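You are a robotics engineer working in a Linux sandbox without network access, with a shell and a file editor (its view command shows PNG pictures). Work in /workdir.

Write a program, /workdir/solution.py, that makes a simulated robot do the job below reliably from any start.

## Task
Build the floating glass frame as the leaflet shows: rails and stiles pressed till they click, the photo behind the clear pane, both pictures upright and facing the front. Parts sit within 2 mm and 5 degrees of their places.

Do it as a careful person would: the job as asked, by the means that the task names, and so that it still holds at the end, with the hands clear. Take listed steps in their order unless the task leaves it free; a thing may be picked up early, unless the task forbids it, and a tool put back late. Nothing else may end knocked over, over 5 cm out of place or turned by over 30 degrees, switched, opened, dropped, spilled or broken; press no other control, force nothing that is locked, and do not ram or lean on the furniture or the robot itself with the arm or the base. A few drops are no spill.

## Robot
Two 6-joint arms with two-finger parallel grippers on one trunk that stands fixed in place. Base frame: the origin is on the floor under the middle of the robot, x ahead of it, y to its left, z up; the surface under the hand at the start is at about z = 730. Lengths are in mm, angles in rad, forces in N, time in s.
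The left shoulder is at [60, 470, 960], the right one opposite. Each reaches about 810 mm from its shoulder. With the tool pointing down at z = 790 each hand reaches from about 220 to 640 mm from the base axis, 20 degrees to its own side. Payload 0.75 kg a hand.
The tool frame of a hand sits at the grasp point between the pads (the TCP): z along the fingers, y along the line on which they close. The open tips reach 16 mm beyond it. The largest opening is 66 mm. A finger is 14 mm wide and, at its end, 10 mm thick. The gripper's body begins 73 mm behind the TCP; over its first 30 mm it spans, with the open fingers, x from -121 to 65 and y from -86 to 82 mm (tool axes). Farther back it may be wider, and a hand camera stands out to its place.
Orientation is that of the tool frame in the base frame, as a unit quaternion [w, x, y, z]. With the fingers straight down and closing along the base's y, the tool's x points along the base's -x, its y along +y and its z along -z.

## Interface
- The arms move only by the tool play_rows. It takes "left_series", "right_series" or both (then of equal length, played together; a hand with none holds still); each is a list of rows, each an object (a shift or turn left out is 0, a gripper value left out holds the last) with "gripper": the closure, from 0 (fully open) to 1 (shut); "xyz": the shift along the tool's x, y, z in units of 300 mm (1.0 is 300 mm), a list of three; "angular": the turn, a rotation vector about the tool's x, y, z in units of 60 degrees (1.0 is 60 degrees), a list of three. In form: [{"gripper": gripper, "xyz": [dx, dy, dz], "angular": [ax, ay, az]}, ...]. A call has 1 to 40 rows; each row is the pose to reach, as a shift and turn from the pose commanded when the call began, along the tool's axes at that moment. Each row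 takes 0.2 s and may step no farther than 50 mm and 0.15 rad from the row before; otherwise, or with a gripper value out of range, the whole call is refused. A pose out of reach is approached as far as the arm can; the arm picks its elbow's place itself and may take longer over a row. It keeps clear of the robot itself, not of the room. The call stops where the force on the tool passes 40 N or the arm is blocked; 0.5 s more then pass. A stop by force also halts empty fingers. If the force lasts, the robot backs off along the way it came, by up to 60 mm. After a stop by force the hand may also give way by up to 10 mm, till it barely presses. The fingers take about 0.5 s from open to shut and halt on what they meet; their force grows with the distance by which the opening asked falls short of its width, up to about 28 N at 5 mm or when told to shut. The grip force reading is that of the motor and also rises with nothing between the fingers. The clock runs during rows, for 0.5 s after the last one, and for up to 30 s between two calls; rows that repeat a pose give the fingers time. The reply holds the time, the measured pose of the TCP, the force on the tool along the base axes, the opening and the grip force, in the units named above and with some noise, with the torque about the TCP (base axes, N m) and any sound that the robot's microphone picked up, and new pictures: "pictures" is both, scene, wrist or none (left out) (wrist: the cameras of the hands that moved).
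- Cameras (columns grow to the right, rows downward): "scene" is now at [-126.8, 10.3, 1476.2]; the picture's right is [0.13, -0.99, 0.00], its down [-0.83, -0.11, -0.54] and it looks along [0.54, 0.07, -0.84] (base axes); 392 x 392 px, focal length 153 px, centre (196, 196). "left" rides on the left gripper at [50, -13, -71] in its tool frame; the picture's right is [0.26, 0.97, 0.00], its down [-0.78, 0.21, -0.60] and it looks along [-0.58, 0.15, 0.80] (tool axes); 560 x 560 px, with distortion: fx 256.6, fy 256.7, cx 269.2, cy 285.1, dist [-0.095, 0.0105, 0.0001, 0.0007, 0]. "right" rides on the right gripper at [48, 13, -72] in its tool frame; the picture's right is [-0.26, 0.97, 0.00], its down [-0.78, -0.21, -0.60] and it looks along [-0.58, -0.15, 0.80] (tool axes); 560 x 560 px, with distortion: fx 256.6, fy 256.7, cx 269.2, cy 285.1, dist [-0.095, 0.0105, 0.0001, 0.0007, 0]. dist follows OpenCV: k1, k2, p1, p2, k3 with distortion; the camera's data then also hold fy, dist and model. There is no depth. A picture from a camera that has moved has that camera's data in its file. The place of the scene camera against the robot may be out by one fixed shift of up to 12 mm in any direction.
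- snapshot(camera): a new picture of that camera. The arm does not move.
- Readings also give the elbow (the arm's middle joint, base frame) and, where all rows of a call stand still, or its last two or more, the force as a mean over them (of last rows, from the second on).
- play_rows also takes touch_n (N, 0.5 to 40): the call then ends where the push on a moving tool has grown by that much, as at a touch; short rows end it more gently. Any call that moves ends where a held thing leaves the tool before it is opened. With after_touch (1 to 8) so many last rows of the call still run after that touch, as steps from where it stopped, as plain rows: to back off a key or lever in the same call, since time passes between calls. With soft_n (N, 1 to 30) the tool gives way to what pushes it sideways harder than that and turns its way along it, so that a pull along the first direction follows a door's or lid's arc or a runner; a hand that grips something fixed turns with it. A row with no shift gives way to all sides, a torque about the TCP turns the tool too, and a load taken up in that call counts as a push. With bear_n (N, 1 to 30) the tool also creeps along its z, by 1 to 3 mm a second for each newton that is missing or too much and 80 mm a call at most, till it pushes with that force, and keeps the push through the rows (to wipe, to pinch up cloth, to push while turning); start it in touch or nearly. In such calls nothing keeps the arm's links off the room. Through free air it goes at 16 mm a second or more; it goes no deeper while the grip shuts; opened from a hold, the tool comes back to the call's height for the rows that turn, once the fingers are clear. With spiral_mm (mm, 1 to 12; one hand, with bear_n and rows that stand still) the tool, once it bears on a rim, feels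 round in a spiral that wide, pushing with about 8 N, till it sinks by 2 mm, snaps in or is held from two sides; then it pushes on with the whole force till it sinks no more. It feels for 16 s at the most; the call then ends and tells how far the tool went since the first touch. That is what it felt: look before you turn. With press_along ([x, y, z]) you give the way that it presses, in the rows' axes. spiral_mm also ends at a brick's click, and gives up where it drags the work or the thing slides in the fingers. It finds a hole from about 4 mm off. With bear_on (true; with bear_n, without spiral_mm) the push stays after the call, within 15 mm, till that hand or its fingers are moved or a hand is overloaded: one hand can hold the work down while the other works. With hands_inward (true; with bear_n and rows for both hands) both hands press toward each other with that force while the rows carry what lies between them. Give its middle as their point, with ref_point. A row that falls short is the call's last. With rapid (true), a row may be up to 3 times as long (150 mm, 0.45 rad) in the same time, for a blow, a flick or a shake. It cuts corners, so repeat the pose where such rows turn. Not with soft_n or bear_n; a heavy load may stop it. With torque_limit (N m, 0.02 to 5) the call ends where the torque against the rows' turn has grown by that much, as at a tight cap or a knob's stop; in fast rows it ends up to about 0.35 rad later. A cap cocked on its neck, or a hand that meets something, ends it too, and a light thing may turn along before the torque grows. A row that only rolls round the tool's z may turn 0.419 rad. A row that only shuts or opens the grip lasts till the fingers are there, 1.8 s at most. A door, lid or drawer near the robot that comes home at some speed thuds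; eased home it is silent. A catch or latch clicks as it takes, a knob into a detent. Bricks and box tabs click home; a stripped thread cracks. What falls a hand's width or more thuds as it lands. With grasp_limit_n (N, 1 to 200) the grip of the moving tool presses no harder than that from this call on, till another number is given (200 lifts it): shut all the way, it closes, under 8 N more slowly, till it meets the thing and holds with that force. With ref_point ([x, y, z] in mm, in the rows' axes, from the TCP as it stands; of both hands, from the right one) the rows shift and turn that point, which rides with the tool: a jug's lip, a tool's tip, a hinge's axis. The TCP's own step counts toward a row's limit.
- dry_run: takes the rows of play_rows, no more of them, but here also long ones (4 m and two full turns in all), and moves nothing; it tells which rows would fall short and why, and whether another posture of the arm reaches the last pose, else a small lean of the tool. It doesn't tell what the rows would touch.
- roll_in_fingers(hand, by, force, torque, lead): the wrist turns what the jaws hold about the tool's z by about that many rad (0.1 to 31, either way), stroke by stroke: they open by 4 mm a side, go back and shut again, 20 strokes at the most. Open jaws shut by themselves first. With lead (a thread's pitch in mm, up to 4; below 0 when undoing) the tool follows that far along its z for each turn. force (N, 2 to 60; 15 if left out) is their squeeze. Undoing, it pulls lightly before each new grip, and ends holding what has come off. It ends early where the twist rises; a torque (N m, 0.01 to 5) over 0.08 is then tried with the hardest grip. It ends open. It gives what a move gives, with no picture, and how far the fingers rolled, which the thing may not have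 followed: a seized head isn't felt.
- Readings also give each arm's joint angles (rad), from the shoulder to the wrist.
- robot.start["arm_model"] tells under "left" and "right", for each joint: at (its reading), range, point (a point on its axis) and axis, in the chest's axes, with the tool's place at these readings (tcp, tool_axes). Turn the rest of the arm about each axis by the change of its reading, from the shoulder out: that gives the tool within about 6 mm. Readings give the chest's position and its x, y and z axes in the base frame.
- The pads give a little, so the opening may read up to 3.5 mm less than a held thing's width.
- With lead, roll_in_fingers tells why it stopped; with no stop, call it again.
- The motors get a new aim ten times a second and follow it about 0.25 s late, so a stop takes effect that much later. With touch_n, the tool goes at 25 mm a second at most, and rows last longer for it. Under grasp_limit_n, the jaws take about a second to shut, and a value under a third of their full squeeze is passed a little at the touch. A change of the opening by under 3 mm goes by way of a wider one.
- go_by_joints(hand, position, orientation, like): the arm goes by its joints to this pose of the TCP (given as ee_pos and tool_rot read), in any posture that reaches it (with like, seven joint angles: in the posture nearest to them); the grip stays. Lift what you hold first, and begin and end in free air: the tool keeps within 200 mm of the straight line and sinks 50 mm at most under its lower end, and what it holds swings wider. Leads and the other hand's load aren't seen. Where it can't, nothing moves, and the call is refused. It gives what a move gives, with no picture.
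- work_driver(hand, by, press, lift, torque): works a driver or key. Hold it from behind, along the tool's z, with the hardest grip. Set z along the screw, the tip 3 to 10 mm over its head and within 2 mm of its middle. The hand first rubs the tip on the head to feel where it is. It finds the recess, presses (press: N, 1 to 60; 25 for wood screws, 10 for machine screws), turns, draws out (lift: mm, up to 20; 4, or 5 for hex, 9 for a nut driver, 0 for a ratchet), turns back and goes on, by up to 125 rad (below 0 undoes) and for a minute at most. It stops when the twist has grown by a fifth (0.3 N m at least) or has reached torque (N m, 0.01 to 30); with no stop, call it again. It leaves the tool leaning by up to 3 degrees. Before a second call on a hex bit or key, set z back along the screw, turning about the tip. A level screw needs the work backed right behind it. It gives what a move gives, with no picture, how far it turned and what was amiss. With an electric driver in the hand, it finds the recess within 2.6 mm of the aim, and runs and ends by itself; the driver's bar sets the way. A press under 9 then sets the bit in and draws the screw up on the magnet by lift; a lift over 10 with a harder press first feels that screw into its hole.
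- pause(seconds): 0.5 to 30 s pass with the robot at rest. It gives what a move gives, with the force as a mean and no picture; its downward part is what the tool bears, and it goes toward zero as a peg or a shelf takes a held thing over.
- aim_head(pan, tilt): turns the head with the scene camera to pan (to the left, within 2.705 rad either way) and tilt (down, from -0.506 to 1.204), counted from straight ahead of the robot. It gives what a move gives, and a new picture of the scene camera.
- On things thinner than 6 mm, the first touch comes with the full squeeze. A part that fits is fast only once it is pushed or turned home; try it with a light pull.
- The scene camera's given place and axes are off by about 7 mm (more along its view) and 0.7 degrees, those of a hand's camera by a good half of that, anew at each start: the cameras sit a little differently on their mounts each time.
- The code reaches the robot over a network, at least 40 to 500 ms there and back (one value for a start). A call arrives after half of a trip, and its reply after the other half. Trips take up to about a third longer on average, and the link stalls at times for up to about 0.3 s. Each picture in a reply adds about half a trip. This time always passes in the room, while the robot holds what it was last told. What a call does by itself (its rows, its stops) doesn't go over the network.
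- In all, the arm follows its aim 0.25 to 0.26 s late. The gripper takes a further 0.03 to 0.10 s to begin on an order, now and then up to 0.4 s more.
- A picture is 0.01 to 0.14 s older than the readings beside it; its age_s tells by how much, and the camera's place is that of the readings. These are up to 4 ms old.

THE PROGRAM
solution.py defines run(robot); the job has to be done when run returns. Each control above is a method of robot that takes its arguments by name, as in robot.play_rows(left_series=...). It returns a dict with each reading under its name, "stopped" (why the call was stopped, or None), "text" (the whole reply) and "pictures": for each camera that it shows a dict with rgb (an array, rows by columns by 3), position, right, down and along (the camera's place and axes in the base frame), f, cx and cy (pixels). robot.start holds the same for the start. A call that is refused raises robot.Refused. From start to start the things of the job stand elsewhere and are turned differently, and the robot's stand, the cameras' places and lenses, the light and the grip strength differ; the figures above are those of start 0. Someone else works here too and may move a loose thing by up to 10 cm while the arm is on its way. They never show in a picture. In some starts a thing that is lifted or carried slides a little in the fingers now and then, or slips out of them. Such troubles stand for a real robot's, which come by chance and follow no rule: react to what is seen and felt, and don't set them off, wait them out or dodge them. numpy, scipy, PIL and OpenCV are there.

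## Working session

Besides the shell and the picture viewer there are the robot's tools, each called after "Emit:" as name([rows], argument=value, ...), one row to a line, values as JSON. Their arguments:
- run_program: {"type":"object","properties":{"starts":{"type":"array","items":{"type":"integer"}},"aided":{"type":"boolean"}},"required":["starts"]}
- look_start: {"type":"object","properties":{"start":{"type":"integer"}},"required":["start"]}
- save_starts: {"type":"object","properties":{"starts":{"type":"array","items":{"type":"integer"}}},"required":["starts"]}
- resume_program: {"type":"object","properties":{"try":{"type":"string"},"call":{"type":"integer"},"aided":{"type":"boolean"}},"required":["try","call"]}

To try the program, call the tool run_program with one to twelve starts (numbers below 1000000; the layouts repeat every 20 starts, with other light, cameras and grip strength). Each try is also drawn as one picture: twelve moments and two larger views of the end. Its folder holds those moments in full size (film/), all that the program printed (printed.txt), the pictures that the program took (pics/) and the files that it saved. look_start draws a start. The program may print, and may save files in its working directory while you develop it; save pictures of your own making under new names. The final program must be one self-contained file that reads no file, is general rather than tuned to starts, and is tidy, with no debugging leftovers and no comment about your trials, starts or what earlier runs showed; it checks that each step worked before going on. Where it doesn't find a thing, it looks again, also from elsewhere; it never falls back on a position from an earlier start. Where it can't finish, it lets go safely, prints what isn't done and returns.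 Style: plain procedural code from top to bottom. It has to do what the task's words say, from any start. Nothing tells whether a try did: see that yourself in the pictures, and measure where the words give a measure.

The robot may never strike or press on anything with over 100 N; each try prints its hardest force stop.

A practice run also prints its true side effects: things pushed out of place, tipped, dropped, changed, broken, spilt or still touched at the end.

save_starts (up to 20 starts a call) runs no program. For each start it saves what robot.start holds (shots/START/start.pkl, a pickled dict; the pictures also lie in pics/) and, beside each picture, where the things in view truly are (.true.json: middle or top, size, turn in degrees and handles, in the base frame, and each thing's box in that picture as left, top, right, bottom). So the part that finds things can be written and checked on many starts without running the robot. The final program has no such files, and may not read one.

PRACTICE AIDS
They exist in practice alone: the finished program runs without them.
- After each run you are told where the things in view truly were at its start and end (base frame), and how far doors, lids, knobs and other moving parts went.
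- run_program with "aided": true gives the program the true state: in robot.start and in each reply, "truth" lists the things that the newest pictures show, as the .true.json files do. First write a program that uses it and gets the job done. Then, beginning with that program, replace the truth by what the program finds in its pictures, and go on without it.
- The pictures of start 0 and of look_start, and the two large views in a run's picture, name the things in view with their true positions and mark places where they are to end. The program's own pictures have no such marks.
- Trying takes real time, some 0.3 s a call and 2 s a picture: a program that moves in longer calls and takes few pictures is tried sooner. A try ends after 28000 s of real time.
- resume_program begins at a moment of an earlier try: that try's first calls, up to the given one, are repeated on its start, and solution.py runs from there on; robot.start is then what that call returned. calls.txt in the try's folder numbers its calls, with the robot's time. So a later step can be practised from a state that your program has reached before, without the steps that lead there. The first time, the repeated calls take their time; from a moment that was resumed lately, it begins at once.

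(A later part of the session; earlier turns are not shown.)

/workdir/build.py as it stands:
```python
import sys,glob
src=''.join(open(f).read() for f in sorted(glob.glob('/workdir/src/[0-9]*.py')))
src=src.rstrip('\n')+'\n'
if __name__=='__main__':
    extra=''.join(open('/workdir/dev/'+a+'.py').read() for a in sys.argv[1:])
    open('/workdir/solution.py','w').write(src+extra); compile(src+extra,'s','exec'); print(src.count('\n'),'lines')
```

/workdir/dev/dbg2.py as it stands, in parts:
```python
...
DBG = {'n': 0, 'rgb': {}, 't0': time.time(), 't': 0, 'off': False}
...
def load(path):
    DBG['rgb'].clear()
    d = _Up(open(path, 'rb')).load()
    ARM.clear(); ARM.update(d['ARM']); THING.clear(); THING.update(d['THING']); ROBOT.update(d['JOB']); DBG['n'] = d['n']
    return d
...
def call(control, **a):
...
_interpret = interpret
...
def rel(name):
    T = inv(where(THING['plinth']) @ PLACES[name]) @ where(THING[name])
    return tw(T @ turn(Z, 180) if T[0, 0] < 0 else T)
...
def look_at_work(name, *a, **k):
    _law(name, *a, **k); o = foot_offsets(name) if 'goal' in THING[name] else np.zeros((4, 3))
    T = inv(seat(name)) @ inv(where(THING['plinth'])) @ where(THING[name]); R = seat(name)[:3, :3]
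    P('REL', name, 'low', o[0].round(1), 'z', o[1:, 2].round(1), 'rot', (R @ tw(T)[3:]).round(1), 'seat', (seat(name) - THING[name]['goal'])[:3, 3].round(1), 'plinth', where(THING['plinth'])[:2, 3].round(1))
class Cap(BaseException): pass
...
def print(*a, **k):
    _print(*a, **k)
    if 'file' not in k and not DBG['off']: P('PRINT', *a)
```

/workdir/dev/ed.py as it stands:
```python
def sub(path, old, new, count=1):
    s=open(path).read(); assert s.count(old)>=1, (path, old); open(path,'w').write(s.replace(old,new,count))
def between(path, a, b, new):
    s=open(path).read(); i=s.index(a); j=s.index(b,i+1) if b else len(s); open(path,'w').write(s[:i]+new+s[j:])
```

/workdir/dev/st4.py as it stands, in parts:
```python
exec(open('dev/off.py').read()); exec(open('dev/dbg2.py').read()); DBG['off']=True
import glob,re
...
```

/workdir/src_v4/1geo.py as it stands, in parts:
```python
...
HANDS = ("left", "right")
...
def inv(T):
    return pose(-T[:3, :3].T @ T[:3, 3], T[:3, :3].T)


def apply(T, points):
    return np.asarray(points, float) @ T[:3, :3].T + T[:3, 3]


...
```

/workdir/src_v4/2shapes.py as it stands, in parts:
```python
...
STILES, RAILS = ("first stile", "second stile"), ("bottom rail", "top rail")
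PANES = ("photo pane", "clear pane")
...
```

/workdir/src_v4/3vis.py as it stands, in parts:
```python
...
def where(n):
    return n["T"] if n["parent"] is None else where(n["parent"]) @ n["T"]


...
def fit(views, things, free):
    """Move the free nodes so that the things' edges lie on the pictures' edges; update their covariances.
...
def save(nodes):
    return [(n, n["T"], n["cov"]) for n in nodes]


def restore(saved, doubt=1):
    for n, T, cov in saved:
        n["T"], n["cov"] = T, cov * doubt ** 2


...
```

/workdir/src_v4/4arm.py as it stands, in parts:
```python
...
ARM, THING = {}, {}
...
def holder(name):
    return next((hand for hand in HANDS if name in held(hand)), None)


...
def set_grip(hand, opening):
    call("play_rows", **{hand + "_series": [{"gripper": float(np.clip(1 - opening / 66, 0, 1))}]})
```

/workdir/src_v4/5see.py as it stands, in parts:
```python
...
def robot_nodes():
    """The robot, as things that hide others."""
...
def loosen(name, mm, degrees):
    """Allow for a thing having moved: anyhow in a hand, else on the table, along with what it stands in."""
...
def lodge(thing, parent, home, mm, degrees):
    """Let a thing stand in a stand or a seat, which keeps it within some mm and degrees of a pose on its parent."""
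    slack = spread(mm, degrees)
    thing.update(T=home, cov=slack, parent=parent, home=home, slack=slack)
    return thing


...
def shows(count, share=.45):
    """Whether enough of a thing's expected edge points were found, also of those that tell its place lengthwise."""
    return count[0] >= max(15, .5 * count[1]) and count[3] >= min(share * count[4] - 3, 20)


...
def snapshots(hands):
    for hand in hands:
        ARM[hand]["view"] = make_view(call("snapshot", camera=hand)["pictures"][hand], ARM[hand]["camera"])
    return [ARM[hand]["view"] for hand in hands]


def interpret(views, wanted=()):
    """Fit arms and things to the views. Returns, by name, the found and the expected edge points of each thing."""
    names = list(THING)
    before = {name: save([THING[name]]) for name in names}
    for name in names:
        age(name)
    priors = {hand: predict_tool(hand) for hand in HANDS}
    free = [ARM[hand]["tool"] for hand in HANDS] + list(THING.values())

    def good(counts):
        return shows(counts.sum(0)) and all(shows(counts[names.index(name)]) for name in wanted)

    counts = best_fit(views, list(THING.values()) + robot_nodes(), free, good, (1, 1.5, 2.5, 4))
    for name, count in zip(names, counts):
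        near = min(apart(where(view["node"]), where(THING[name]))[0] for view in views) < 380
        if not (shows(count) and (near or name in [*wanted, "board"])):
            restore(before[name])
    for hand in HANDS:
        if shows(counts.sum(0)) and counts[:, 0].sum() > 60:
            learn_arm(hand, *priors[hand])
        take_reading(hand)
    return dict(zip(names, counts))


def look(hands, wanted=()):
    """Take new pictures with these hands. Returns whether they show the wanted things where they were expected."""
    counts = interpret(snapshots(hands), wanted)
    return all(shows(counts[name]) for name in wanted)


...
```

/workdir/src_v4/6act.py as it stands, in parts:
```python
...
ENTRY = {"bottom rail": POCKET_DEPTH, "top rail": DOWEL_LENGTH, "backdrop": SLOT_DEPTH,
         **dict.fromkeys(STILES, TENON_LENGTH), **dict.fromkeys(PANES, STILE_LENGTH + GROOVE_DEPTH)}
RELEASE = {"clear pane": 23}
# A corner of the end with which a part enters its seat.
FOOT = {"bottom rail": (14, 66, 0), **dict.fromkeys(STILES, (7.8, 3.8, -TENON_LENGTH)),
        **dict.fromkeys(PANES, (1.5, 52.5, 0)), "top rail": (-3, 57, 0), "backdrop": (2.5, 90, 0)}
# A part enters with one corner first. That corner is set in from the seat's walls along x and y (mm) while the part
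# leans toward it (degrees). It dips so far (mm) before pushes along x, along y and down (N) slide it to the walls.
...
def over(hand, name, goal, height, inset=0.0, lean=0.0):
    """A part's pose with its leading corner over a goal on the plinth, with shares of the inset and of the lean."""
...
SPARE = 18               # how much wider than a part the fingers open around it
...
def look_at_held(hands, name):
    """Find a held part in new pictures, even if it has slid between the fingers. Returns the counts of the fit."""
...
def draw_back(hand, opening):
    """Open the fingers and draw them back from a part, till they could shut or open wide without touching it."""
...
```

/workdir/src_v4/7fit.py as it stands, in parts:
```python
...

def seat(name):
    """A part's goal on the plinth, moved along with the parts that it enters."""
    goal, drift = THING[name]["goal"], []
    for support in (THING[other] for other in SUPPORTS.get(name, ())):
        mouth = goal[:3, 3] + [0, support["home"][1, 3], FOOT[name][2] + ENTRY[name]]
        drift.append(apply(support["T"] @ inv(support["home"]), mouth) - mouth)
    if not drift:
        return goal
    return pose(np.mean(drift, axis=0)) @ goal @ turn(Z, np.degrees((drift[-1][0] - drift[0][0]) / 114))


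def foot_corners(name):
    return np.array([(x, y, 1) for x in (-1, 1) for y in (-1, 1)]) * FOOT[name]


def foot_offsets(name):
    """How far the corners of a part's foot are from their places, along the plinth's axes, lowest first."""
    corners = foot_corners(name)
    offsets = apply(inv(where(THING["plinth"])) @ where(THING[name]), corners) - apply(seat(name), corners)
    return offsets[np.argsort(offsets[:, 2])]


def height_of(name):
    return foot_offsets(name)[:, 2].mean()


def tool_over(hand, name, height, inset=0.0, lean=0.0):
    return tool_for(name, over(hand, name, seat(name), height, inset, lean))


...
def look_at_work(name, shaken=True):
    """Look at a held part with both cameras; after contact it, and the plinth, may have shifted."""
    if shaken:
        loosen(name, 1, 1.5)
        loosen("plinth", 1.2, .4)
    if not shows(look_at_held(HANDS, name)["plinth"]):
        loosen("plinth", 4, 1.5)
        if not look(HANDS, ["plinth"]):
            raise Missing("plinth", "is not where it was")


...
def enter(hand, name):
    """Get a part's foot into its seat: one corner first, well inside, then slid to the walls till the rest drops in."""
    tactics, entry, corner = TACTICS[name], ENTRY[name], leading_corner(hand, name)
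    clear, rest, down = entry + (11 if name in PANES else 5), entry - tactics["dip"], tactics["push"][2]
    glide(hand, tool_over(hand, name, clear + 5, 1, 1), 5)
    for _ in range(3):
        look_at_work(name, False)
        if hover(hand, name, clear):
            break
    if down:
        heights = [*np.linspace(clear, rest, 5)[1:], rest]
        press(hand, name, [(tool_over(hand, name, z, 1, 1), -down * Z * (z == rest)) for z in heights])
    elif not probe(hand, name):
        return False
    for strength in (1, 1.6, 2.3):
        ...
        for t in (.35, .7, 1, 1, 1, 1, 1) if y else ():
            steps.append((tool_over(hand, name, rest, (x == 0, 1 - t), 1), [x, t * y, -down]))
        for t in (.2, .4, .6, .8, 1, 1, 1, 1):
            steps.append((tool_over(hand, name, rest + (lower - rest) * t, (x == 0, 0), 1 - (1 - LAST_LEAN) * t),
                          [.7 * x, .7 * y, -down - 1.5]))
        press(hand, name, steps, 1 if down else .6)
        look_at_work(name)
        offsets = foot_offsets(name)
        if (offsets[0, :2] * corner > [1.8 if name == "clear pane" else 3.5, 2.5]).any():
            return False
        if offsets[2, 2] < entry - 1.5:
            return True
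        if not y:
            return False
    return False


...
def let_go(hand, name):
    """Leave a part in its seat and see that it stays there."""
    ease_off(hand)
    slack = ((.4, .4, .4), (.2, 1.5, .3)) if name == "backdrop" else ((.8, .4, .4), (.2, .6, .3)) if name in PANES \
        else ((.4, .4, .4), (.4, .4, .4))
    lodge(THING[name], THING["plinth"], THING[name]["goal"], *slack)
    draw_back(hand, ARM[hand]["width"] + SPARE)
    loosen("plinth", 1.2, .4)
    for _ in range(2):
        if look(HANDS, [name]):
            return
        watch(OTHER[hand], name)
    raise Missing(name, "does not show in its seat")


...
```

```bash
cd /workdir && sed -n 1,150p src/3vis.py
```

```text
# ---------------------------------------------------------------- fitting shapes to the edges in pictures


def node(T, cov=None, parent=None, form=None):
    """A pose on a parent node, with its covariance and the shape that it carries."""
    return {"T": T, "cov": cov, "parent": parent, "shape": form}


def chain(n):
    return [] if n is None else chain(n["parent"]) + [n]


def where(n):
    return n["T"] if n["parent"] is None else where(n["parent"]) @ n["T"]


def camera_pose(picture):
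    axes = np.c_[picture["right"], picture["down"], picture["along"]]
    return pose(picture["position"], Rotation.from_matrix(axes).as_matrix())


def make_view(picture, camera_node):
    return {"image": cv2.GaussianBlur(picture["rgb"].astype(np.float32), (0, 0), .5) + 12, "node": camera_node,
            "f": np.array([picture["f"], picture.get("fy", picture["f"])]),
            "centre": np.array([picture["cx"], picture["cy"]]) - .5, "dist": np.array(picture.get("dist", np.zeros(5)))}


def project(view, points):
    """Pixels of points given in the camera's frame; far off the picture for what it cannot see."""
    xy = points[:, :2] / np.maximum(points[:, 2:], 1e-3)
    r2 = np.sum(xy * xy, axis=1, keepdims=True)
    k1, k2, p1, p2 = view["dist"][:4]
    bent = xy * (1 + k1 * r2 + k2 * r2 * r2) + 2 * xy * (xy @ [p2, p1])[:, None] + r2 * [p2, p1]
    return np.where(r2 < 4.5, bent * view["f"] + view["centre"], -1e4)


def in_picture(view, pixels):
    return (pixels > 5).all(1) & (pixels < view["image"].shape[0] - 6).all(1)


def cast(things, origin, rays):
    """What rays from a point meet first: distance, material, surface normal and index of the thing."""
    count = len(rays)
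    depth, material = np.full(count, np.inf), np.full(count, UNKNOWN)
    normal, owner = np.zeros((count, 3)), np.full(count, -1)
    for index, thing in enumerate(things):
        T, form = where(thing), thing["shape"]
        start, ways = apply(inv(T), origin), rays @ T[:3, :3]
        planes = form["planes"].transpose(1, 0, 2)
        slope = planes[..., :3] @ ways.T
        slope[slope == 0] = 1e-9
        reach = (planes[..., 3] - planes[..., :3] @ start)[..., None] / slope
        entries = np.where(slope < 0, reach, -np.inf)
        enter, leave = entries.max(0), np.where(slope > 0, reach, np.inf).min(0)
        enter[(enter > leave) | (enter < 1)] = np.inf
        distance = enter.min(0)
        nearer = np.flatnonzero(distance < depth)
        block = enter[:, nearer].argmin(0)
        depth[nearer], owner[nearer] = distance[nearer], index
        material[nearer] = form["materials"][block]
        normal[nearer] = planes[entries[:, block, nearer].argmax(0), block, :3] @ T[:3, :3].T
        if form["hollow"] is not None:
            spot = start + ways[nearer] * distance[nearer, None]
            inside = ((spot > form["hollow"][0] + .02) & (spot < form["hollow"][1] - .02)).all(1)
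            material[nearer[inside]] = HOLLOW
    return depth, material, normal, owner


def in_sight(view, things, points):
    """Which of the points lie in the picture with none of the things before them."""
    camera = where(view["node"])
    rays = points - camera[:3, 3]
    depth = cast(things, camera[:3, 3], unit(rays))[0]
    return in_picture(view, project(view, apply(inv(camera), points))) & (depth > np.linalg.norm(rays, axis=1) - 2)


def visible_edges(view, things):
    """Points on the things' edges that the view should show, with the step in colour to expect at each."""
    camera = where(view["node"])
    parts = []
    for index, thing in enumerate(things):
        T, form = where(thing), thing["shape"]
        points, tangents = apply(T, form["points"]), form["tangents"] @ T[:3, :3].T
        sideways = unit(np.cross(points - camera[:3, 3], tangents))
        probe = np.full(len(points), .8 if form["materials"][0] == GLASS else .05)
        parts.append((points + form["radii"][:, None] * sideways, tangents, sideways, np.abs(form["radii"]), probe,
                      np.full(len(points), index), form["lines"] + 1000 * index, form["crosswise"]))
    parts = [np.concatenate(p) for p in zip(*parts)]
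    shown = in_picture(view, project(view, apply(inv(camera), parts[0])))
    points, tangents, sideways, radius, probe, owner, line, crosswise = (p[shown] for p in parts)
    pixels = project(view, apply(inv(camera), points))
    along = project(view, apply(inv(camera), points + .1 * tangents)) - pixels
    rays = points - camera[:3, 3]
    distance = np.linalg.norm(rays, axis=1)
    aside = sideways * (probe * distance / view["f"][0] + .25 * radius)[:, None]
    (da, ma, na, oa), (db, mb, nb, ob) = (cast(things, camera[:3, 3], unit(rays + s * aside)) for s in (1, -1))
    slack = 1 + 3 * radius + 2 * probe
    keep = (np.minimum(da, db) > distance - slack) & (ma != HAND) & (mb != HAND)
    keep &= np.linalg.norm(along, axis=1) * distance / view["f"][0] > .02
    keep &= ((oa == owner) & (da < distance + 2 * slack)) | ((ob == owner) & (db < distance + 2 * slack))
    keep &= ((ma != mb) | (np.sum(na * nb, axis=1) < .8)) & ((ma != HOLLOW) | (mb != HOLLOW))
    step = COLOURS[ma] - COLOURS[mb]
    step -= .7 * step.mean(1, keepdims=True)
    green = (ma == GLASS).astype(float) - (mb == GLASS)
    step = np.where(green[:, None] != 0, green[:, None] * [-1.6, 1.1, .5], unit(step))
    signed = ma != mb
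    step[~signed] = 3 ** -.5
    edges = {"points": points, "pixels": pixels, "across": unit(along[:, ::-1] * [-1, 1]), "owner": owner,
             "line": line, "crosswise": crosswise, "step": step, "signed": signed,
             "plain": signed & ~FAINT[ma, mb] & ~FAINT[mb, ma]}
    return {key: value[keep] for key, value in edges.items()}


def edge_candidates(view, edges, reach):
    """For each edge point the best colour steps across it within reach: their offsets (px) and strengths."""
    offsets = np.arange(-reach - 2, reach + 2.1, .5)
    across = edges["across"]
    profile = 0
    for slide in (-1.5, 0, 1.5):
        at = edges["pixels"] + slide * across[:, ::-1] * [-1, 1]
        grid = (at[:, None] + offsets[None, :, None] * across[:, None]).astype(np.float32)
        profile = profile + cv2.remap(view["image"], grid, None, cv2.INTER_CUBIC, borderMode=cv2.BORDER_REPLICATE) / 3
    rise = profile[:, 4:] - profile[:, :-4]
    level = (profile[:, 4:] + profile[:, :-4]) / 2
    contrast = np.einsum("nsc,nc->ns", rise / level, edges["step"])
    slope = np.einsum("nsc,nc->ns", rise, edges["step"] / level.mean(1))
    flip = np.where(edges["signed"][:, None], 1, np.sign(contrast))
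    contrast, slope = contrast * flip, slope * flip
    left, mid, right = slope[:, :-2], slope[:, 1:-1], slope[:, 2:]
    peak = np.where((mid > left) & (mid >= right), np.maximum(contrast[:, 1:-1], 0), 0)
    best = np.argsort(-peak, axis=1)[:, :2 + int(reach // 3)]
    left, mid, right, peak = (np.take_along_axis(a, best, 1) for a in (left, mid, right, peak))
    place = offsets[3:-3][best] + .25 * (left - right) / np.minimum(left - 2 * mid + right, -1e-9)
    return np.where(peak > 0, place, 0), peak ** 2 / (peak ** 2 + .12 ** 2) * np.where(edges["signed"], 1, .6)[:, None]


def edge_jacobian(view, edges, things, free):
    """How far each edge point moves across its edge (px) when the free nodes move."""
    camera = where(view["node"])
    local = apply(inv(camera), edges["points"])
    gradient = np.stack([np.sum((project(view, local + .01 * axis) - edges["pixels"]) * edges["across"], axis=1) / .01
                         for axis in (X, Y, Z)], axis=1) @ camera[:3, :3].T
    J = np.zeros((len(local), 6 * len(free)))
    for k, n in enumerate(free):
        carries = np.array([any(n is c for c in chain(t)) for t in things], float)[edges["owner"]]
        carries -= any(n is c for c in chain(view["node"]))
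        T = where(n)
        g = gradient @ T[:3, :3] * carries[:, None]
        J[:, 6 * k:6 * k + 6] = np.c_[g, np.cross(apply(inv(T), edges["points"]), g)]
```

```bash
cd /workdir && cat > /tmp/e1.py <<'E'
exec(open('dev/ed.py').read())
between('src/3vis.py','def restore(saved','XXX' if 0 else None,'''def restore(saved):
    for n, T, cov in saved:
        n["T"], n["cov"] = T, cov


def best_fit(views, things, free, good, doubts, firm=()):
    """Fit again, trusting the free nodes ever less, until the counts are good; keep the best fit.

    Firm nodes are fitted too, but always trusted alike."""
    before, tries = save([*free, *firm]), []
    for doubt in doubts:
        restore(before)
        for n in free:
            n["cov"] = n["cov"] * doubt ** 2
        counts = fit(views, things, [*free, *firm])
        tries.append((good(counts), counts[:, 0].sum() * doubt ** -.03, counts, save([*free, *firm])))
        if tries[-1][0]:
            break
    _, _, counts, after = max(tries, key=lambda t: t[:2])
    restore(after)
    return counts
''')
sub('src/5see.py','''    free = [ARM[hand]["tool"] for hand in HANDS] + list(THING.values())
''','''    lodged = [name for name in names if THING[name]["parent"] and not holder(name) and name not in wanted]
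    free = [ARM[hand]["tool"] for hand in HANDS] + [THING[name] for name in names if name not in lodged]
''')
sub('src/5see.py','''robot_nodes(), free, good, (1, 1.5, 2.5, 4))''','''robot_nodes(), free, good, (1, 1.5, 2.5, 4),
                      [THING[name] for name in lodged])''')
between('src/7fit.py','def seat(name)','def foot_corners','')
sub('src/7fit.py','''    corners = foot_corners(name)
    offsets = apply(inv(where(THING["plinth"])) @ where(THING[name]), corners) - apply(seat(name), corners)''',
'''    corners, thing = foot_corners(name), THING[name]
    offsets = apply(inv(where(THING["plinth"])) @ where(thing), corners) - apply(thing["goal"], corners)''')
sub('src/7fit.py','over(hand, name, seat(name), height','over(hand, name, THING[name]["goal"], height')
sub('src/7fit.py','''    if not shows(look_at_held(HANDS, name)["plinth"]):
''','''    sunk = name == "clear pane" and height_of(name) < ENTRY[name] - 20    # in front of the photo it hardly shows
    if not shows((interpret(snapshots(HANDS)) if sunk else look_at_held(HANDS, name))["plinth"]):
''')
between('src/7fit.py','''    slack = ((.4, .4, .4), (.2, 1.5''','''    loosen("plinth", 1.2, .4)
    for _ in range(2):''','''    lodge(THING[name], THING["plinth"], THING[name]["goal"], *PLAY[name])
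    if name == "backdrop":    # it comes to rest between the fingers instead of tipping against the slot's side
        set_grip(hand, ARM[hand]["width"] + 4)
        call("pause", seconds=1.5)
    draw_back(hand, ARM[hand]["width"] + SPARE)
''')
sub('src/7fit.py','''    for _ in range(2):
        if look(HANDS, [name]):''','''    for _ in range(3):
        if look(HANDS, [name]):''')
sub('src/6act.py','''RELEASE = {"clear pane": 23}
''','''RELEASE = {"clear pane": 23}
# How far a part in its seat may be from its place, along and about the axes.
PLAY = {**dict.fromkeys(RAILS + STILES, ((.2, .2, .4), (.08, .08, .3))),
        **dict.fromkeys(PANES, ((.8, .4, .4), (.2, .6, .3))), "backdrop": ((.4, .4, .4), (.2, 1.5, .3))}
''')
sub('dev/dbg2.py','''    T = inv(seat(name)) @ inv(where(THING['plinth'])) @ where(THING[name]); R = seat(name)[:3, :3]''','''    T = inv(THING[name]['goal']) @ inv(where(THING['plinth'])) @ where(THING[name]); R = THING[name]['goal'][:3, :3]''')
sub('dev/dbg2.py',''' 'seat', (seat(name) - THING[name]['goal'])[:3, 3].round(1),''','')
E
python /tmp/e1.py && grep -n "seat(\|best_fit\|restore(" src/*.py dev/dbg2.py dev/fake.py && python build.py
```

```text
src/3vis.py:235:def restore(saved):
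src/3vis.py:240:def best_fit(views, things, free, good, doubts, firm=()):
src/3vis.py:246:        restore(before)
src/3vis.py:254:    restore(after)
src/5see.py:11:    best_fit([make_view(picture, camera)], fingers, [camera], lambda c: c[:, 0].sum() > .75 * c[:, 1].sum(),
src/5see.py:90:    counts = best_fit(views, list(THING.values()) + robot_nodes(), free, good, (1, 1.5, 2.5, 4),
src/5see.py:95:            restore(before[name])
1754 lines
```

```bash
cd /workdir && cat > dev/r1.py <<'E'
exec(open('dev/off.py').read()); exec(open('dev/dbg2.py').read()); DBG['off']=True
import glob,re
def redo(r,n,times=1):
    d=load(r+'/look_%03d.pkl'%n)
    for name in RAILS+STILES:
        t=THING[name]
        if t['parent'] is THING['plinth']: lodge(t,t['parent'],t['home'],*PLAY[name])
    for _ in range(times): c=_interpret([ARM[h]['view'] for h in d['hands']],d['wanted'])
    return d,c
for r in sorted(glob.glob('runs/'+sys.argv[1])):
    L=open(r+'/log.txt').read()
    b=int(re.findall(r'\[(\d+) \d+s\] RESULT enter top rail',L)[-1])
    d,c=redo(r,b,3); tops=[apply(THING[s]['T'],[0,0,147]) for s in STILES]
    R=inv(where(THING['plinth']))@where(THING['top rail']); holes=sorted(apply(R,[[0,57,0],[0,-57,0]]),key=lambda p:-p[1])
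    print(r[-7:],holder('top rail'),'dowels',tops[0][:2]-[-26,57],tops[1][:2]-[-26,-57],'holes',holes[0]-[-26,57,154],holes[1]-[-26,-57,154])
    s=''
    for n,name in re.findall(r'\[(\d+) \d+s\] DONE (\w+ \w+|backdrop)',L):
        d,c=redo(r,int(n)); s+=' %s %d/%d%s'%(name[:3],*c[name][:2],'' if shows(c[name]) else ' NO')
        if name in PANES: s+=str(rel(name)[:3].round(1))
    print('   ',s,flush=True)
E
python dev/r1.py '026*'
```

```text
start70 right dowels [0.45 0.12] [-0.13 -0.54] holes [-0.31  0.02  1.53] [-0.56  0.02  1.08]
     bot 315/320 fir 294/327 sec 193/200 pho 440/675[-2.   0.4  0.3] cle 138/244[ 0.5 -0.1 -0.1] top 151/176 bac 193/207
start71 left dowels [-0.03  0.13] [-0.36 -0.28] holes [-0.15  0.12  2.47] [-0.17  0.12  2.  ]
     bot 299/315 fir 324/337 sec 290/292 pho 661/853[-2.8  0.2  0.2] cle 214/333[-1.5 -0.2 -0.1] top 139/139 bac 352/368
start80 left dowels [-0.11  0.09] [-0.31  0.05] holes [-0.66  0.3   2.77] [-0.57  0.3   2.88]
     bot 278/306 fir 251/266 sec 268/268 pho 349/500[ 1.   0.7 -0. ] cle 212/296[-2.8  0.8 -0.3] top 170/175 bac 288/316
start81 right dowels [ 0.16 -0.21] [-0.36 -0.02] holes [-0.78  0.    2.7 ] [0.15 0.01 4.25]
     bot 284/308 fir 236/241 sec 262/278 pho 340/566[1.2 0.  0.9] cle 143/239[1.  0.  0.3] top 136/140 bac 343/366
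start83 left dowels [-0.09 -0.02] [ 0.11 -0.04] holes [-0.84  0.42  3.14] [-0.95  0.42  2.83]
     bot 333/334 fir 265/274 sec 348/350 pho 422/593[-2.1 -0.2 -0.1] cle 126/250[-0.1  0.1 -0. ] top 149/155 bac 312/352
start84 left dowels [-0.11  0.15] [ 0.1  -0.45] holes [-0.57  0.14  4.07] [0.66 0.17 1.42]
     bot 326/345 fir 279/279 sec 282/289 pho 679/861[-3.2 -0.4  0.6] cle 128/132[-0.   0.3  0.2] top 155/161 bac 347/362
start86 left dowels [-0.26 -0.27] [0.44 0.15] holes [-0.02 -0.17  1.71] [-0.44 -0.17  1.58]
     bot 341/346 fir 278/278 sec 267/269 pho 805/909[-1.8  0.3  0.4] cle 148/187[-0.1  0.4 -0.1] top 171/173 bac 364/396
start88 left dowels [0.06 0.11] [-0.17  0.11] holes [-0.69  0.26  2.71] [-0.92  0.27  3.57]
     bot 360/383 fir 309/317 sec 258/288 pho 348/404[-0.3 -0.1  0.4] cle 99/107[-0.1  0.6 -0.1] top 117/123 bac 343/377
start94 right dowels [ 0.47 -0.44] [-0.26 -0.08] holes [-0.11 -0.21  2.3 ] [-0.74 -0.2   3.28]
     bot 279/285 fir 235/239 sec 234/238 pho 631/845[ 0.   0.2 -0. ] cle 115/222[-1.   0.6  0.1] top 170/176 bac 283/305
start95 right dowels [0.49 0.07] [ 0.31 -0.37] holes [-0.87  0.23  1.78] [-0.4   0.23  1.64]
     bot 293/328 fir 255/256 sec 234/239 pho 364/531[ 1.  -0.   0.9] cle 176/208[-1.5 -0.2  0.2] top 140/171 bac 348/398
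start97 right dowels [ 0.18 -0.27] [-0.39  0.04] holes [-1.28 -0.18  1.92] [-0.84 -0.18  2.84]
     bot 321/330 fir 254/255 sec 304/317 pho 507/633[-3.3  0.2  0.5] cle 179/283[0.8 0.2 0. ] top 102/140 bac 330/389
start99 left dowels [0.27 0.1 ] [ 0.11 -0.19] holes [-0.32  0.17  1.23] [-0.32  0.17  1.23]
     bot 305/318 fir 235/272 sec 273/275 pho 438/578[-2.  -0.3 -0. ] cle 147/227[-1.5  0.4  0.1] top 163/167 bac 328/350
```

```bash
cd /workdir && for a in "70 258 343" "71 266 281" "80 272 287" "97 299 356"; do set -- $a; echo "=== $1"; ./lq 026_start$1 $2 $3 | cut -c1-150; done
```

```text
=== 70
[258] r 21 F -1.2 -2.2 -1.5  R low [-5.6 -6. 172.9] z [172.9 195.2 195.3] rot [-12.3 -0.6 0.8]
 RESULT carry_over None
[261] l 6 F -4.5 4.1 -4.0  R low [-7.9 -8.1 159.4] z [159.5 179.7 179.7] rot [-11.1 0.3 0.1]
 HOVER 4 moves low [-6.3 -9.1 152.4] high [-6. -7.2 172.5]
 R low [-6.7 -9.8 152.6] z [152.6 172.9 172.9] rot [-11.1 -0. 0.1]
[270] l 11 F 2.2 -2.7 0.1  FOOT low [-9.1 -10.2 143.5] high [-9.4 -8.2 164.]
[271] l 6 F -3.9 4.1 -3.5  FOOT low [-10. -9.8 143.1] high [-10.6 -7.8 163.5]
 HOVER 6 moves low [-7.7 -8.8 148.8] high [-8.2 -6.9 168.9]
[279] l 9 F 3.3 -3.6 0.3  FOOT low [-7.2 -12.2 144.8] high [-7.6 -10.2 165.5]
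[280] l 7 F -1.3 0.4 -1.6  FOOT low [-7.6 -11.8 141.5] high [-7.6 -9.8 162.]
[281] l 5 F -2.8 2.3 -3.1  R low [-8.4 -12.5 146.3] z [146.3 166.7 166.7] rot [-11.2 -0.3 0.1]
 HOVER 1 moves low [-8.8 -9.7 145.9] high [-8.2 -7.9 165.6]
[285] l 7 F -0.1 0.2 -1.4  FOOT low [-7.5 -9.7 144.4] high [-7.8 -7.8 164.7]
[286] l 6 F -3.0 1.5 -3.1  FOOT low [-8.1 -9.3 142.3] high [-8.4 -7.3 162.5]
 HOVER 2 moves low [-8.4 -7.5 147.6] high [-8.3 -5.6 167.4]
[290] l 8 F 2.9 -1.6 1.2  FOOT low [-6.7 -9.5 142.9] high [-7.4 -7.5 163.4]
[291] l 5 F -1.9 2.5 -2.1  FOOT low [-6.9 -10.4 141.9] high [-6.8 -8.3 162.6]
[292] l 5 F -1.6 1.4 -2.3  R low [-6.5 -11.2 148.2] z [148.2 169.1 169.1] rot [-11.5 -0.3 0.]
 HOVER 1 moves low [-8. -9.4 146.9] high [-7.7 -7.3 167.4]
[296] l 7 F -2.1 1.4 -1.5  FOOT low [-8.3 -8.6 141.6] high [-8.7 -6.7 161.4]
[297] l 5 F -5.1 3.7 -3.6  FOOT low [-9.7 -8.8 140.5] high [-10.5 -6.9 160.3]
 HOVER 1 moves low [-7.6 -9.6 148.1] high [-7.8 -7.7 168.1]
[300] l 8 F -0.9 0.4 -0.5  FOOT low [-8.5 -11.1 141.3] high [-9.1 -9.1 161.8]
[301] l 5 F 2.8 -2.3 0.8  FOOT low [-8.4 -9.9 139.1] high [-8.6 -7.9 159.4]
 RESULT probe True
[302] l 21 F -1.8 1.1 -5.8  FOOT low [-0.3 2.6 134.4] high [-0.5 2.6 137.7]
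 R low [1. 2.8 136.5] z [136.6 138.7 138.8] rot [-1.2 -1.1 0.6]
 RESULT enter False
 STAT clear pane 0 left ok 0 calls 44 drag [0. 0.]
[305] l 3 F 6.4 -5.6 1.1 [306] l 6 F -6.3 6.5 -5.1  R low [-2.1 -0.4 154.5] z [154.5 158.3 158.3] rot [-2.1 0.1 0.2]
[309] l 10 F 4.1 -2.8 -0.9  R low [-8.1 -10.3 153.1] z [153.1 173.5 173.5] rot [-11.2 0.1 -0.1]
[312] l 12 F 7.0 -5.6 0.7  FOOT low [-7.8 -8. 138.3] high [-8.1 -6.1 158.3]
[313] l 4 F -2.2 0.8 -3.4  FOOT low [-8.7 -7.2 134.6] high [-9. -5.3 154.4]
 RESULT probe True
[314] l 21 F -1.0 -1.8 -3.4  FOOT low [1.6 3.4 138.3] high [1.3 3.4 142.2]
 R low [1.4 3.5 140.2] z [140.2 143.4 143.4] rot [-1.8 -0.8 0.5]
 RESULT enter False
 STAT clear pane 1 left ok 0 calls 8 drag [0. 0.]
[317] l 3 F 6.1 -5.7 0.4 [318] l 6 F -5.7 4.9 -5.1  R low [0.6 1.2 159.2] z [159.2 164.7 164.7] rot [-3. -0.5 -0.1]
[321] l 9 F 4.0 -3.1 -0.8  R low [-6.2 -9.6 154.9] z [154.9 175.3 175.3] rot [-11.2 -0.1 -0.]
[324] l 13 F 7.1 -5.5 1.5  FOOT low [-8.4 -8.2 138.5] high [-8.4 -6.3 158.4]
[325] l 4 F 4.9 -3.4 1.4  FOOT low [-8.4 -8.5 135.4] high [-8.5 -6.5 155.5]
 RESULT probe True
[326] l 21 F 5.2 -7.3 -0.4  FOOT low [-0.6 1.2 134.6] high [-1. 1.3 138.3]
 R low [2.5 4.1 136.8] z [136.9 138.4 138.5] rot [-0.9 -1.3 0.5]
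 RESULT enter False
 STAT clear pane 0 left ok 0 calls 8 drag [-0.7 -0.1]
[329] l 3 F 9.2 -7.4 2.5 [330] l 6 F -8.1 5.2 -5.7  R low [-0.1 1.6 158.] z [158.1 162.5 162.5] rot [-2.4 -0.3 -0.3]
[333] l 9 F 5.5 -5.2 0.9  R low [-8.4 -9.7 153.9] z [153.9 174.1 174.1] rot [-11.1 0.4 -0.3]
[336] l 12 F 6.7 -5.0 1.4  FOOT low [-8.4 -8.3 138.3] high [-8.4 -6.4 158.2]
[337] l 4 F 3.7 -3.3 -1.6  FOOT low [-7.2 -9. 136.7] high [-6.9 -7. 157.1]
 RESULT probe True
[338] l 21 F -7.0 4.9 -4.9  FOOT low [2.4 1.1 142.1] high [2.4 1.2 146.]
 R low [0.4 0.3 142.9] z [142.9 147. 147.] rot [-2.2 -0.1 0.3]
[341] l 22 F -5.0 2.2 -6.1  FOOT low [1.5 1.5 135.7] high [1.4 1.5 139.5]
 R low [0.6 1.1 134.9] z [134.9 139. 139.1] rot [-2.3 -0.2 0.1]
 RESULT enter True
 STAT clear pane 1 left ok 1 calls 11 drag [0. 0.]
=== 71
 R low [-1. -0.8 157.5] z [157.5 161.9 161.9] rot [-2.4 -0.1 0.6]
[268] l 9 F 0.8 0.0 -2.5  R low [-7.2 -9.9 154.7] z [154.7 174.6 174.6] rot [-10.9 -0.1 -0.4]
[271] l 13 F 5.4 -3.4 0.8  FOOT low [-8.5 -8. 140.9] high [-7.9 -6.1 160.9]
[272] l 5 F 0.3 0.0 -1.6  FOOT low [-9. -7.6 139.1] high [-8.2 -5.7 158.9]
 RESULT probe True
[273] l 21 F 3.5 -2.6 -0.9  FOOT low [1. 1.9 137.] high [1. 1.9 140.4]
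 R low [-0.3 1.4 136.3] z [136.3 140.8 140.8] rot [-2.4 0.3 0.2]
[276] l 22 F -3.7 1.0 -5.1  FOOT low [1.7 3.8 138.7] high [1.7 3.8 142.]
 R low [-0. 1.6 138.6] z [138.6 143.2 143.2] rot [-2.5 0.4 0.1]
[279] l 22 F -4.9 1.6 -5.2  FOOT low [2.7 5.8 139.3] high [2.8 5.8 142.4]
 R low [0.4 1.9 138.7] z [138.7 144.5 144.5] rot [-3.2 0.3 0.1]
 RESULT enter False
 STAT clear pane 1 left ok 0 calls 14 drag [-0.1 -0.1]
=== 80
 R low [2.8 3.5 164.5] z [164.5 169.1 169.1] rot [-2.5 -0.7 0.]
[274] l 9 F 5.2 -4.0 0.2  R low [-8.8 -10.6 150.6] z [150.6 170.6 170.6] rot [-11. 0.5 -0.]
[277] l 10 F 5.6 -4.1 1.5  FOOT low [-8.2 -8.7 139.4] high [-8.3 -6.8 159.4]
[278] l 4 F 7.4 -4.4 1.1  FOOT low [-7.7 -9.2 136.5] high [-7.5 -7.2 156.8]
 RESULT probe True
[279] l 21 F -1.7 0.1 -3.4  FOOT low [1.8 2.4 137.5] high [1.3 2.4 141.]
 R low [0.7 2. 136.9] z [136.9 140.7 140.7] rot [-2. -0.1 0.1]
[282] l 22 F 3.1 -4.9 -0.6  FOOT low [2.5 4.1 136.7] high [2.6 4.2 140.1]
 R low [0.6 1.8 135.6] z [135.6 140.6 140.7] rot [-2.8 0.4 0.]
[285] l 22 F -2.8 0.6 -4.3  FOOT low [3.4 5.2 135.4] high [2.7 5.3 138.4]
 R low [3.1 3.8 135.5] z [135.5 139.3 139.3] rot [-2.1 -0.3 -0.9]
 RESULT enter False
 STAT clear pane 1 left ok 0 calls 14 drag [0. 0.]
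=== 97
 R low [-0.8 1.7 153.4] z [153.4 155.1 155.1] rot [-0.9 0.1 -0.2]
[301] l 11 F 4.0 -1.9 0.5  R low [-8.6 -8.5 158.9] z [159. 179.5 179.5] rot [-11.3 -0.3 -0.2]
 HOVER 1 moves low [-9.1 -8.6 151.5] high [-9.3 -6.7 171.5]
 R low [-8.9 -8.8 151.3] z [151.3 171.3 171.3] rot [-11. 0.4 -0.1]
[307] l 10 F 4.3 -3.3 0.5  FOOT low [-5.9 -10.5 142.5] high [-6. -8.5 163.]
[308] l 5 F 0.9 -2.4 -1.3  FOOT low [-6.6 -9.6 140.2] high [-6.5 -7.6 160.4]
[310] l 6 F -1.4 2.6 -1.8  FOOT low [-7.3 -10.3 143.1] high [-8. -8.3 163.7]
[311] l 5 F -0.9 -0.2 -1.5  FOOT low [-6.1 -10.9 141.6] high [-6.7 -8.9 162.3]
[312] l 5 F -3.9 3.3 -4.0  R low [-5.7 -11.9 147.8] z [147.8 169. 169.] rot [-11.7 -0.7 -0.3]
 HOVER 1 moves low [-7.8 -9.5 148.2] high [-8.8 -7.5 168.4]
[316] l 8 F -0.4 -0.9 -0.4  FOOT low [-7.3 -10.1 141.] high [-7. -8. 161.5]
[317] l 5 F 2.0 -1.7 1.0  FOOT low [-6.9 -10.4 138.9] high [-6.8 -8.3 159.5]
 RESULT probe True
[318] l 21 F -2.8 0.5 -5.2  FOOT low [0.3 -0.1 136.6] high [0.7 -0. 140.4]
 R low [0. -0.4 137.3] z [137.3 140.8 140.8] rot [-1.9 -0. 0.2]
[321] l 22 F 2.8 -5.4 -1.6  FOOT low [0.3 0.4 134.2] high [0.3 0.5 137.9]
 R low [1. 2.7 134.4] z [134.4 137. 137.1] rot [-1.4 -0.5 0.3]
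 RESULT enter False
 STAT clear pane 0 left ok 0 calls 23 drag [0. 0.]
[324] l 3 F 3.2 -2.4 -0.8 [325] l 7 F 0.4 -0.8 -0.3  R low [0.4 0.3 156.5] z [156.5 159.8 159.8] rot [-1.8 0. 0.2]
[328] l 10 F 4.6 -4.1 1.0  R low [-8.5 -10. 157.7] z [157.7 178.8 178.8] rot [-11.6 -0.3 -0.2]
 HOVER 3 moves low [-8.1 -9.9 153.9] high [-7.9 -7.9 174.2]
 R low [-8.9 -8.9 153.1] z [153.2 173.3 173.4] rot [-11.1 0.2 0.1]
[336] l 12 F 0.9 -0.7 -2.0  FOOT low [-7.9 -9.8 142.9] high [-8.4 -7.8 163.3]
[337] l 5 F 2.1 -3.2 -0.6  FOOT low [-8. -9.7 143.1] high [-8.5 -7.7 163.5]
 HOVER 1 moves low [-7.4 -8. 145.4] high [-7.4 -6.2 165.]
[340] l 6 F 0.9 -0.5 -2.9  FOOT low [-7.4 -8.8 138.4] high [-7.3 -6.9 158.2]
[341] l 4 F 5.8 -4.9 0.5  FOOT low [-7.7 -8.5 134.6] high [-8. -6.7 154.4]
 RESULT probe True
[342] l 21 F -4.3 1.0 -5.7  FOOT low [0.9 1.2 135.4] high [0.5 1.2 138.8]
 R low [1.8 3.4 137.3] z [137.4 138.7 138.8] rot [-0.8 -0.8 0.3]
 RESULT enter False
 STAT clear pane 1 left ok 0 calls 17 drag [0. 0.]
[345] l 3 F -0.2 -0.6 -2.1 [346] l 6 F -8.2 7.0 -5.8  R low [1.8 1.4 158.6] z [158.6 161.6 161.7] rot [-1.7 -0.7 0.1]
[349] l 10 F 1.0 -0.3 -2.7  R low [-8.1 -9.4 151.7] z [151.7 172. 172.] rot [-11.1 0.3 0.]
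[352] l 11 F 3.4 -1.6 -1.4  FOOT low [-8.4 -8.9 140.9] high [-8.4 -7. 161.]
[353] l 5 F -1.5 -0.1 -1.2  FOOT low [-9.1 -9.1 137.] high [-9.2 -7.1 157.2]
 RESULT probe True
[354] l 21 F -2.0 -1.3 -5.5  FOOT low [-0.2 1.1 133.4] high [-1.1 1.2 136.5]
 R low [0.3 1.1 133.2] z [133.2 136. 136.] rot [-1.5 0. -0.4]
 RESULT enter True
 STAT clear pane 0 left ok 1 calls 8 drag [0. 0.]
```

```bash
cd /workdir && cat > /tmp/e2.py <<'E'
exec(open('dev/ed.py').read())
sub('src/7fit.py','''        if (offsets[0, :2] * corner > [1.8 if name == "clear pane" else 3.5, 2.5]).any():
            return False
''','''        if (offsets[0, :2] * corner > [1.8 if name == "clear pane" else 3.5, 4.5 if name in PANES else 2.5]).any():
            return False    # it has slid past its seat
''')
E
python /tmp/e2.py; python build.py; awk 'length>120{print FILENAME": "FNR": "length}' src/*.py; python - <<'E'
import ast,re,collections
s=open('/workdir/solution.py').read(); t=ast.parse(s)
names=collections.Counter(n.id for n in ast.walk(t) if isinstance(n,ast.Name) and isinstance(n.ctx,ast.Load))
for n in t.body:
    if isinstance(n,(ast.FunctionDef,ast.ClassDef)) and names[n.name]==0: print('unused',n.name)
    if isinstance(n,ast.Assign):
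        for x in ast.walk(n.targets[0]):
            if isinstance(x,ast.Name) and names[x.id]==0: print('unused const',x.id)
for f in ast.walk(t):
    if isinstance(f,ast.FunctionDef):
        loads={n.id for n in ast.walk(f) if isinstance(n,ast.Name) and isinstance(n.ctx,ast.Load)}
        for a in f.args.args:
            if a.arg not in loads: print('unused arg',f.name,a.arg)
        for n in ast.walk(f):
            if isinstance(n,ast.Name) and isinstance(n.ctx,ast.Store) and n.id not in loads and n.id!='_': print('unused var',f.name,n.id)
E
```

```text
1754 lines
src/2shapes.py: 74: 121
src/4arm.py: 311: 123
src/5see.py: 49: 122
src/6act.py: 257: 123
src/7fit.py: 48: 121
src/7fit.py: 102: 121
unused run
```

```bash
cd /workdir && grep -H -E "PRINT.*(slipped|left the tool)" runs/*/log.txt | cut -c1-160; echo; grep -l "left the tool" runs/*/log.txt; echo; grep -H -E "PRINT.*(not where|not between)" runs/02[356]*/log.txt | cut -c1-160
```

```text
runs/017_start8/log.txt:[445 858s] PRINT the top rail has slipped out of the fingers; trying again
runs/021_start26/log.txt:[257 527s] PRINT the photo pane has slipped out of the fingers; trying again
runs/021_start30/log.txt:[678 1154s] PRINT the right arm was stopped: stopped in row 8 (right hand): the held thing left the tool; the commanded pose is now the
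runs/023_start50/log.txt:[213 507s] PRINT the photo pane has slipped out of the fingers; trying again
runs/023_start50/log.txt:[319 680s] PRINT the clear pane has slipped out of the fingers; trying again
runs/023_start54/log.txt:[18 77s] PRINT the bottom rail has slipped out of the fingers; trying again
runs/025_start63/log.txt:[15 58s] PRINT the bottom rail has slipped out of the fingers; trying again
runs/025_start70/log.txt:[15 73s] PRINT the bottom rail has slipped out of the fingers; trying again
runs/025_start71/log.txt:[66 196s] PRINT the first stile has slipped out of the fingers; trying again
runs/026_start70/log.txt:[389 777s] PRINT the top rail has slipped out of the fingers; trying again
runs/026_start95/log.txt:[188 580s] PRINT the photo pane has slipped out of the fingers; trying again

runs/017_start8/log.txt
runs/021_start26/log.txt
runs/021_start30/log.txt
runs/023_start50/log.txt
runs/023_start54/log.txt
runs/025_start63/log.txt
runs/025_start70/log.txt
runs/025_start71/log.txt
runs/026_start70/log.txt
runs/026_start95/log.txt

runs/023_start41/log.txt:[12 83s] PRINT the bottom rail is not where it was; trying again
runs/023_start46/log.txt:[68 195s] PRINT the first stile is not between the fingers; trying again
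runs/023_start57/log.txt:[78 234s] PRINT the second stile is not where it was; trying again
runs/025_start61/log.txt:[101 277s] PRINT the first stile is not where it was; trying again
runs/025_start61/log.txt:[267 617s] PRINT the plinth is not where it was; trying again
runs/025_start63/log.txt:[146 410s] PRINT the top rail is not where it was; trying again
runs/025_start64/log.txt:[31 124s] PRINT the bottom rail is not where it was; trying again
runs/025_start64/log.txt:[261 594s] PRINT the plinth is not where it was; trying again
runs/025_start66/log.txt:[96 260s] PRINT the first stile is not where it was; trying again
runs/025_start68/log.txt:[272 553s] PRINT the plinth is not where it was; trying again
runs/025_start74/log.txt:[276 587s] PRINT the plinth is not where it was; trying again
runs/025_start75/log.txt:[331 687s] PRINT the plinth is not where it was; trying again
runs/025_start77/log.txt:[204 456s] PRINT the plinth is not where it was; trying again
runs/025_start79/log.txt:[243 537s] PRINT the plinth is not where it was; trying again
runs/026_start70/log.txt:[145 345s] PRINT the photo pane is not where it was; trying again
runs/026_start80/log.txt:[8 61s] PRINT the bottom rail is not where it was; trying again
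runs/026_start86/log.txt:[122 290s] PRINT the second stile is not where it was; trying again
runs/026_start97/log.txt:[14 92s] PRINT the bottom rail is not where it was; trying again
runs/026_start99/log.txt:[89 236s] PRINT the second stile is not where it was; trying again
```

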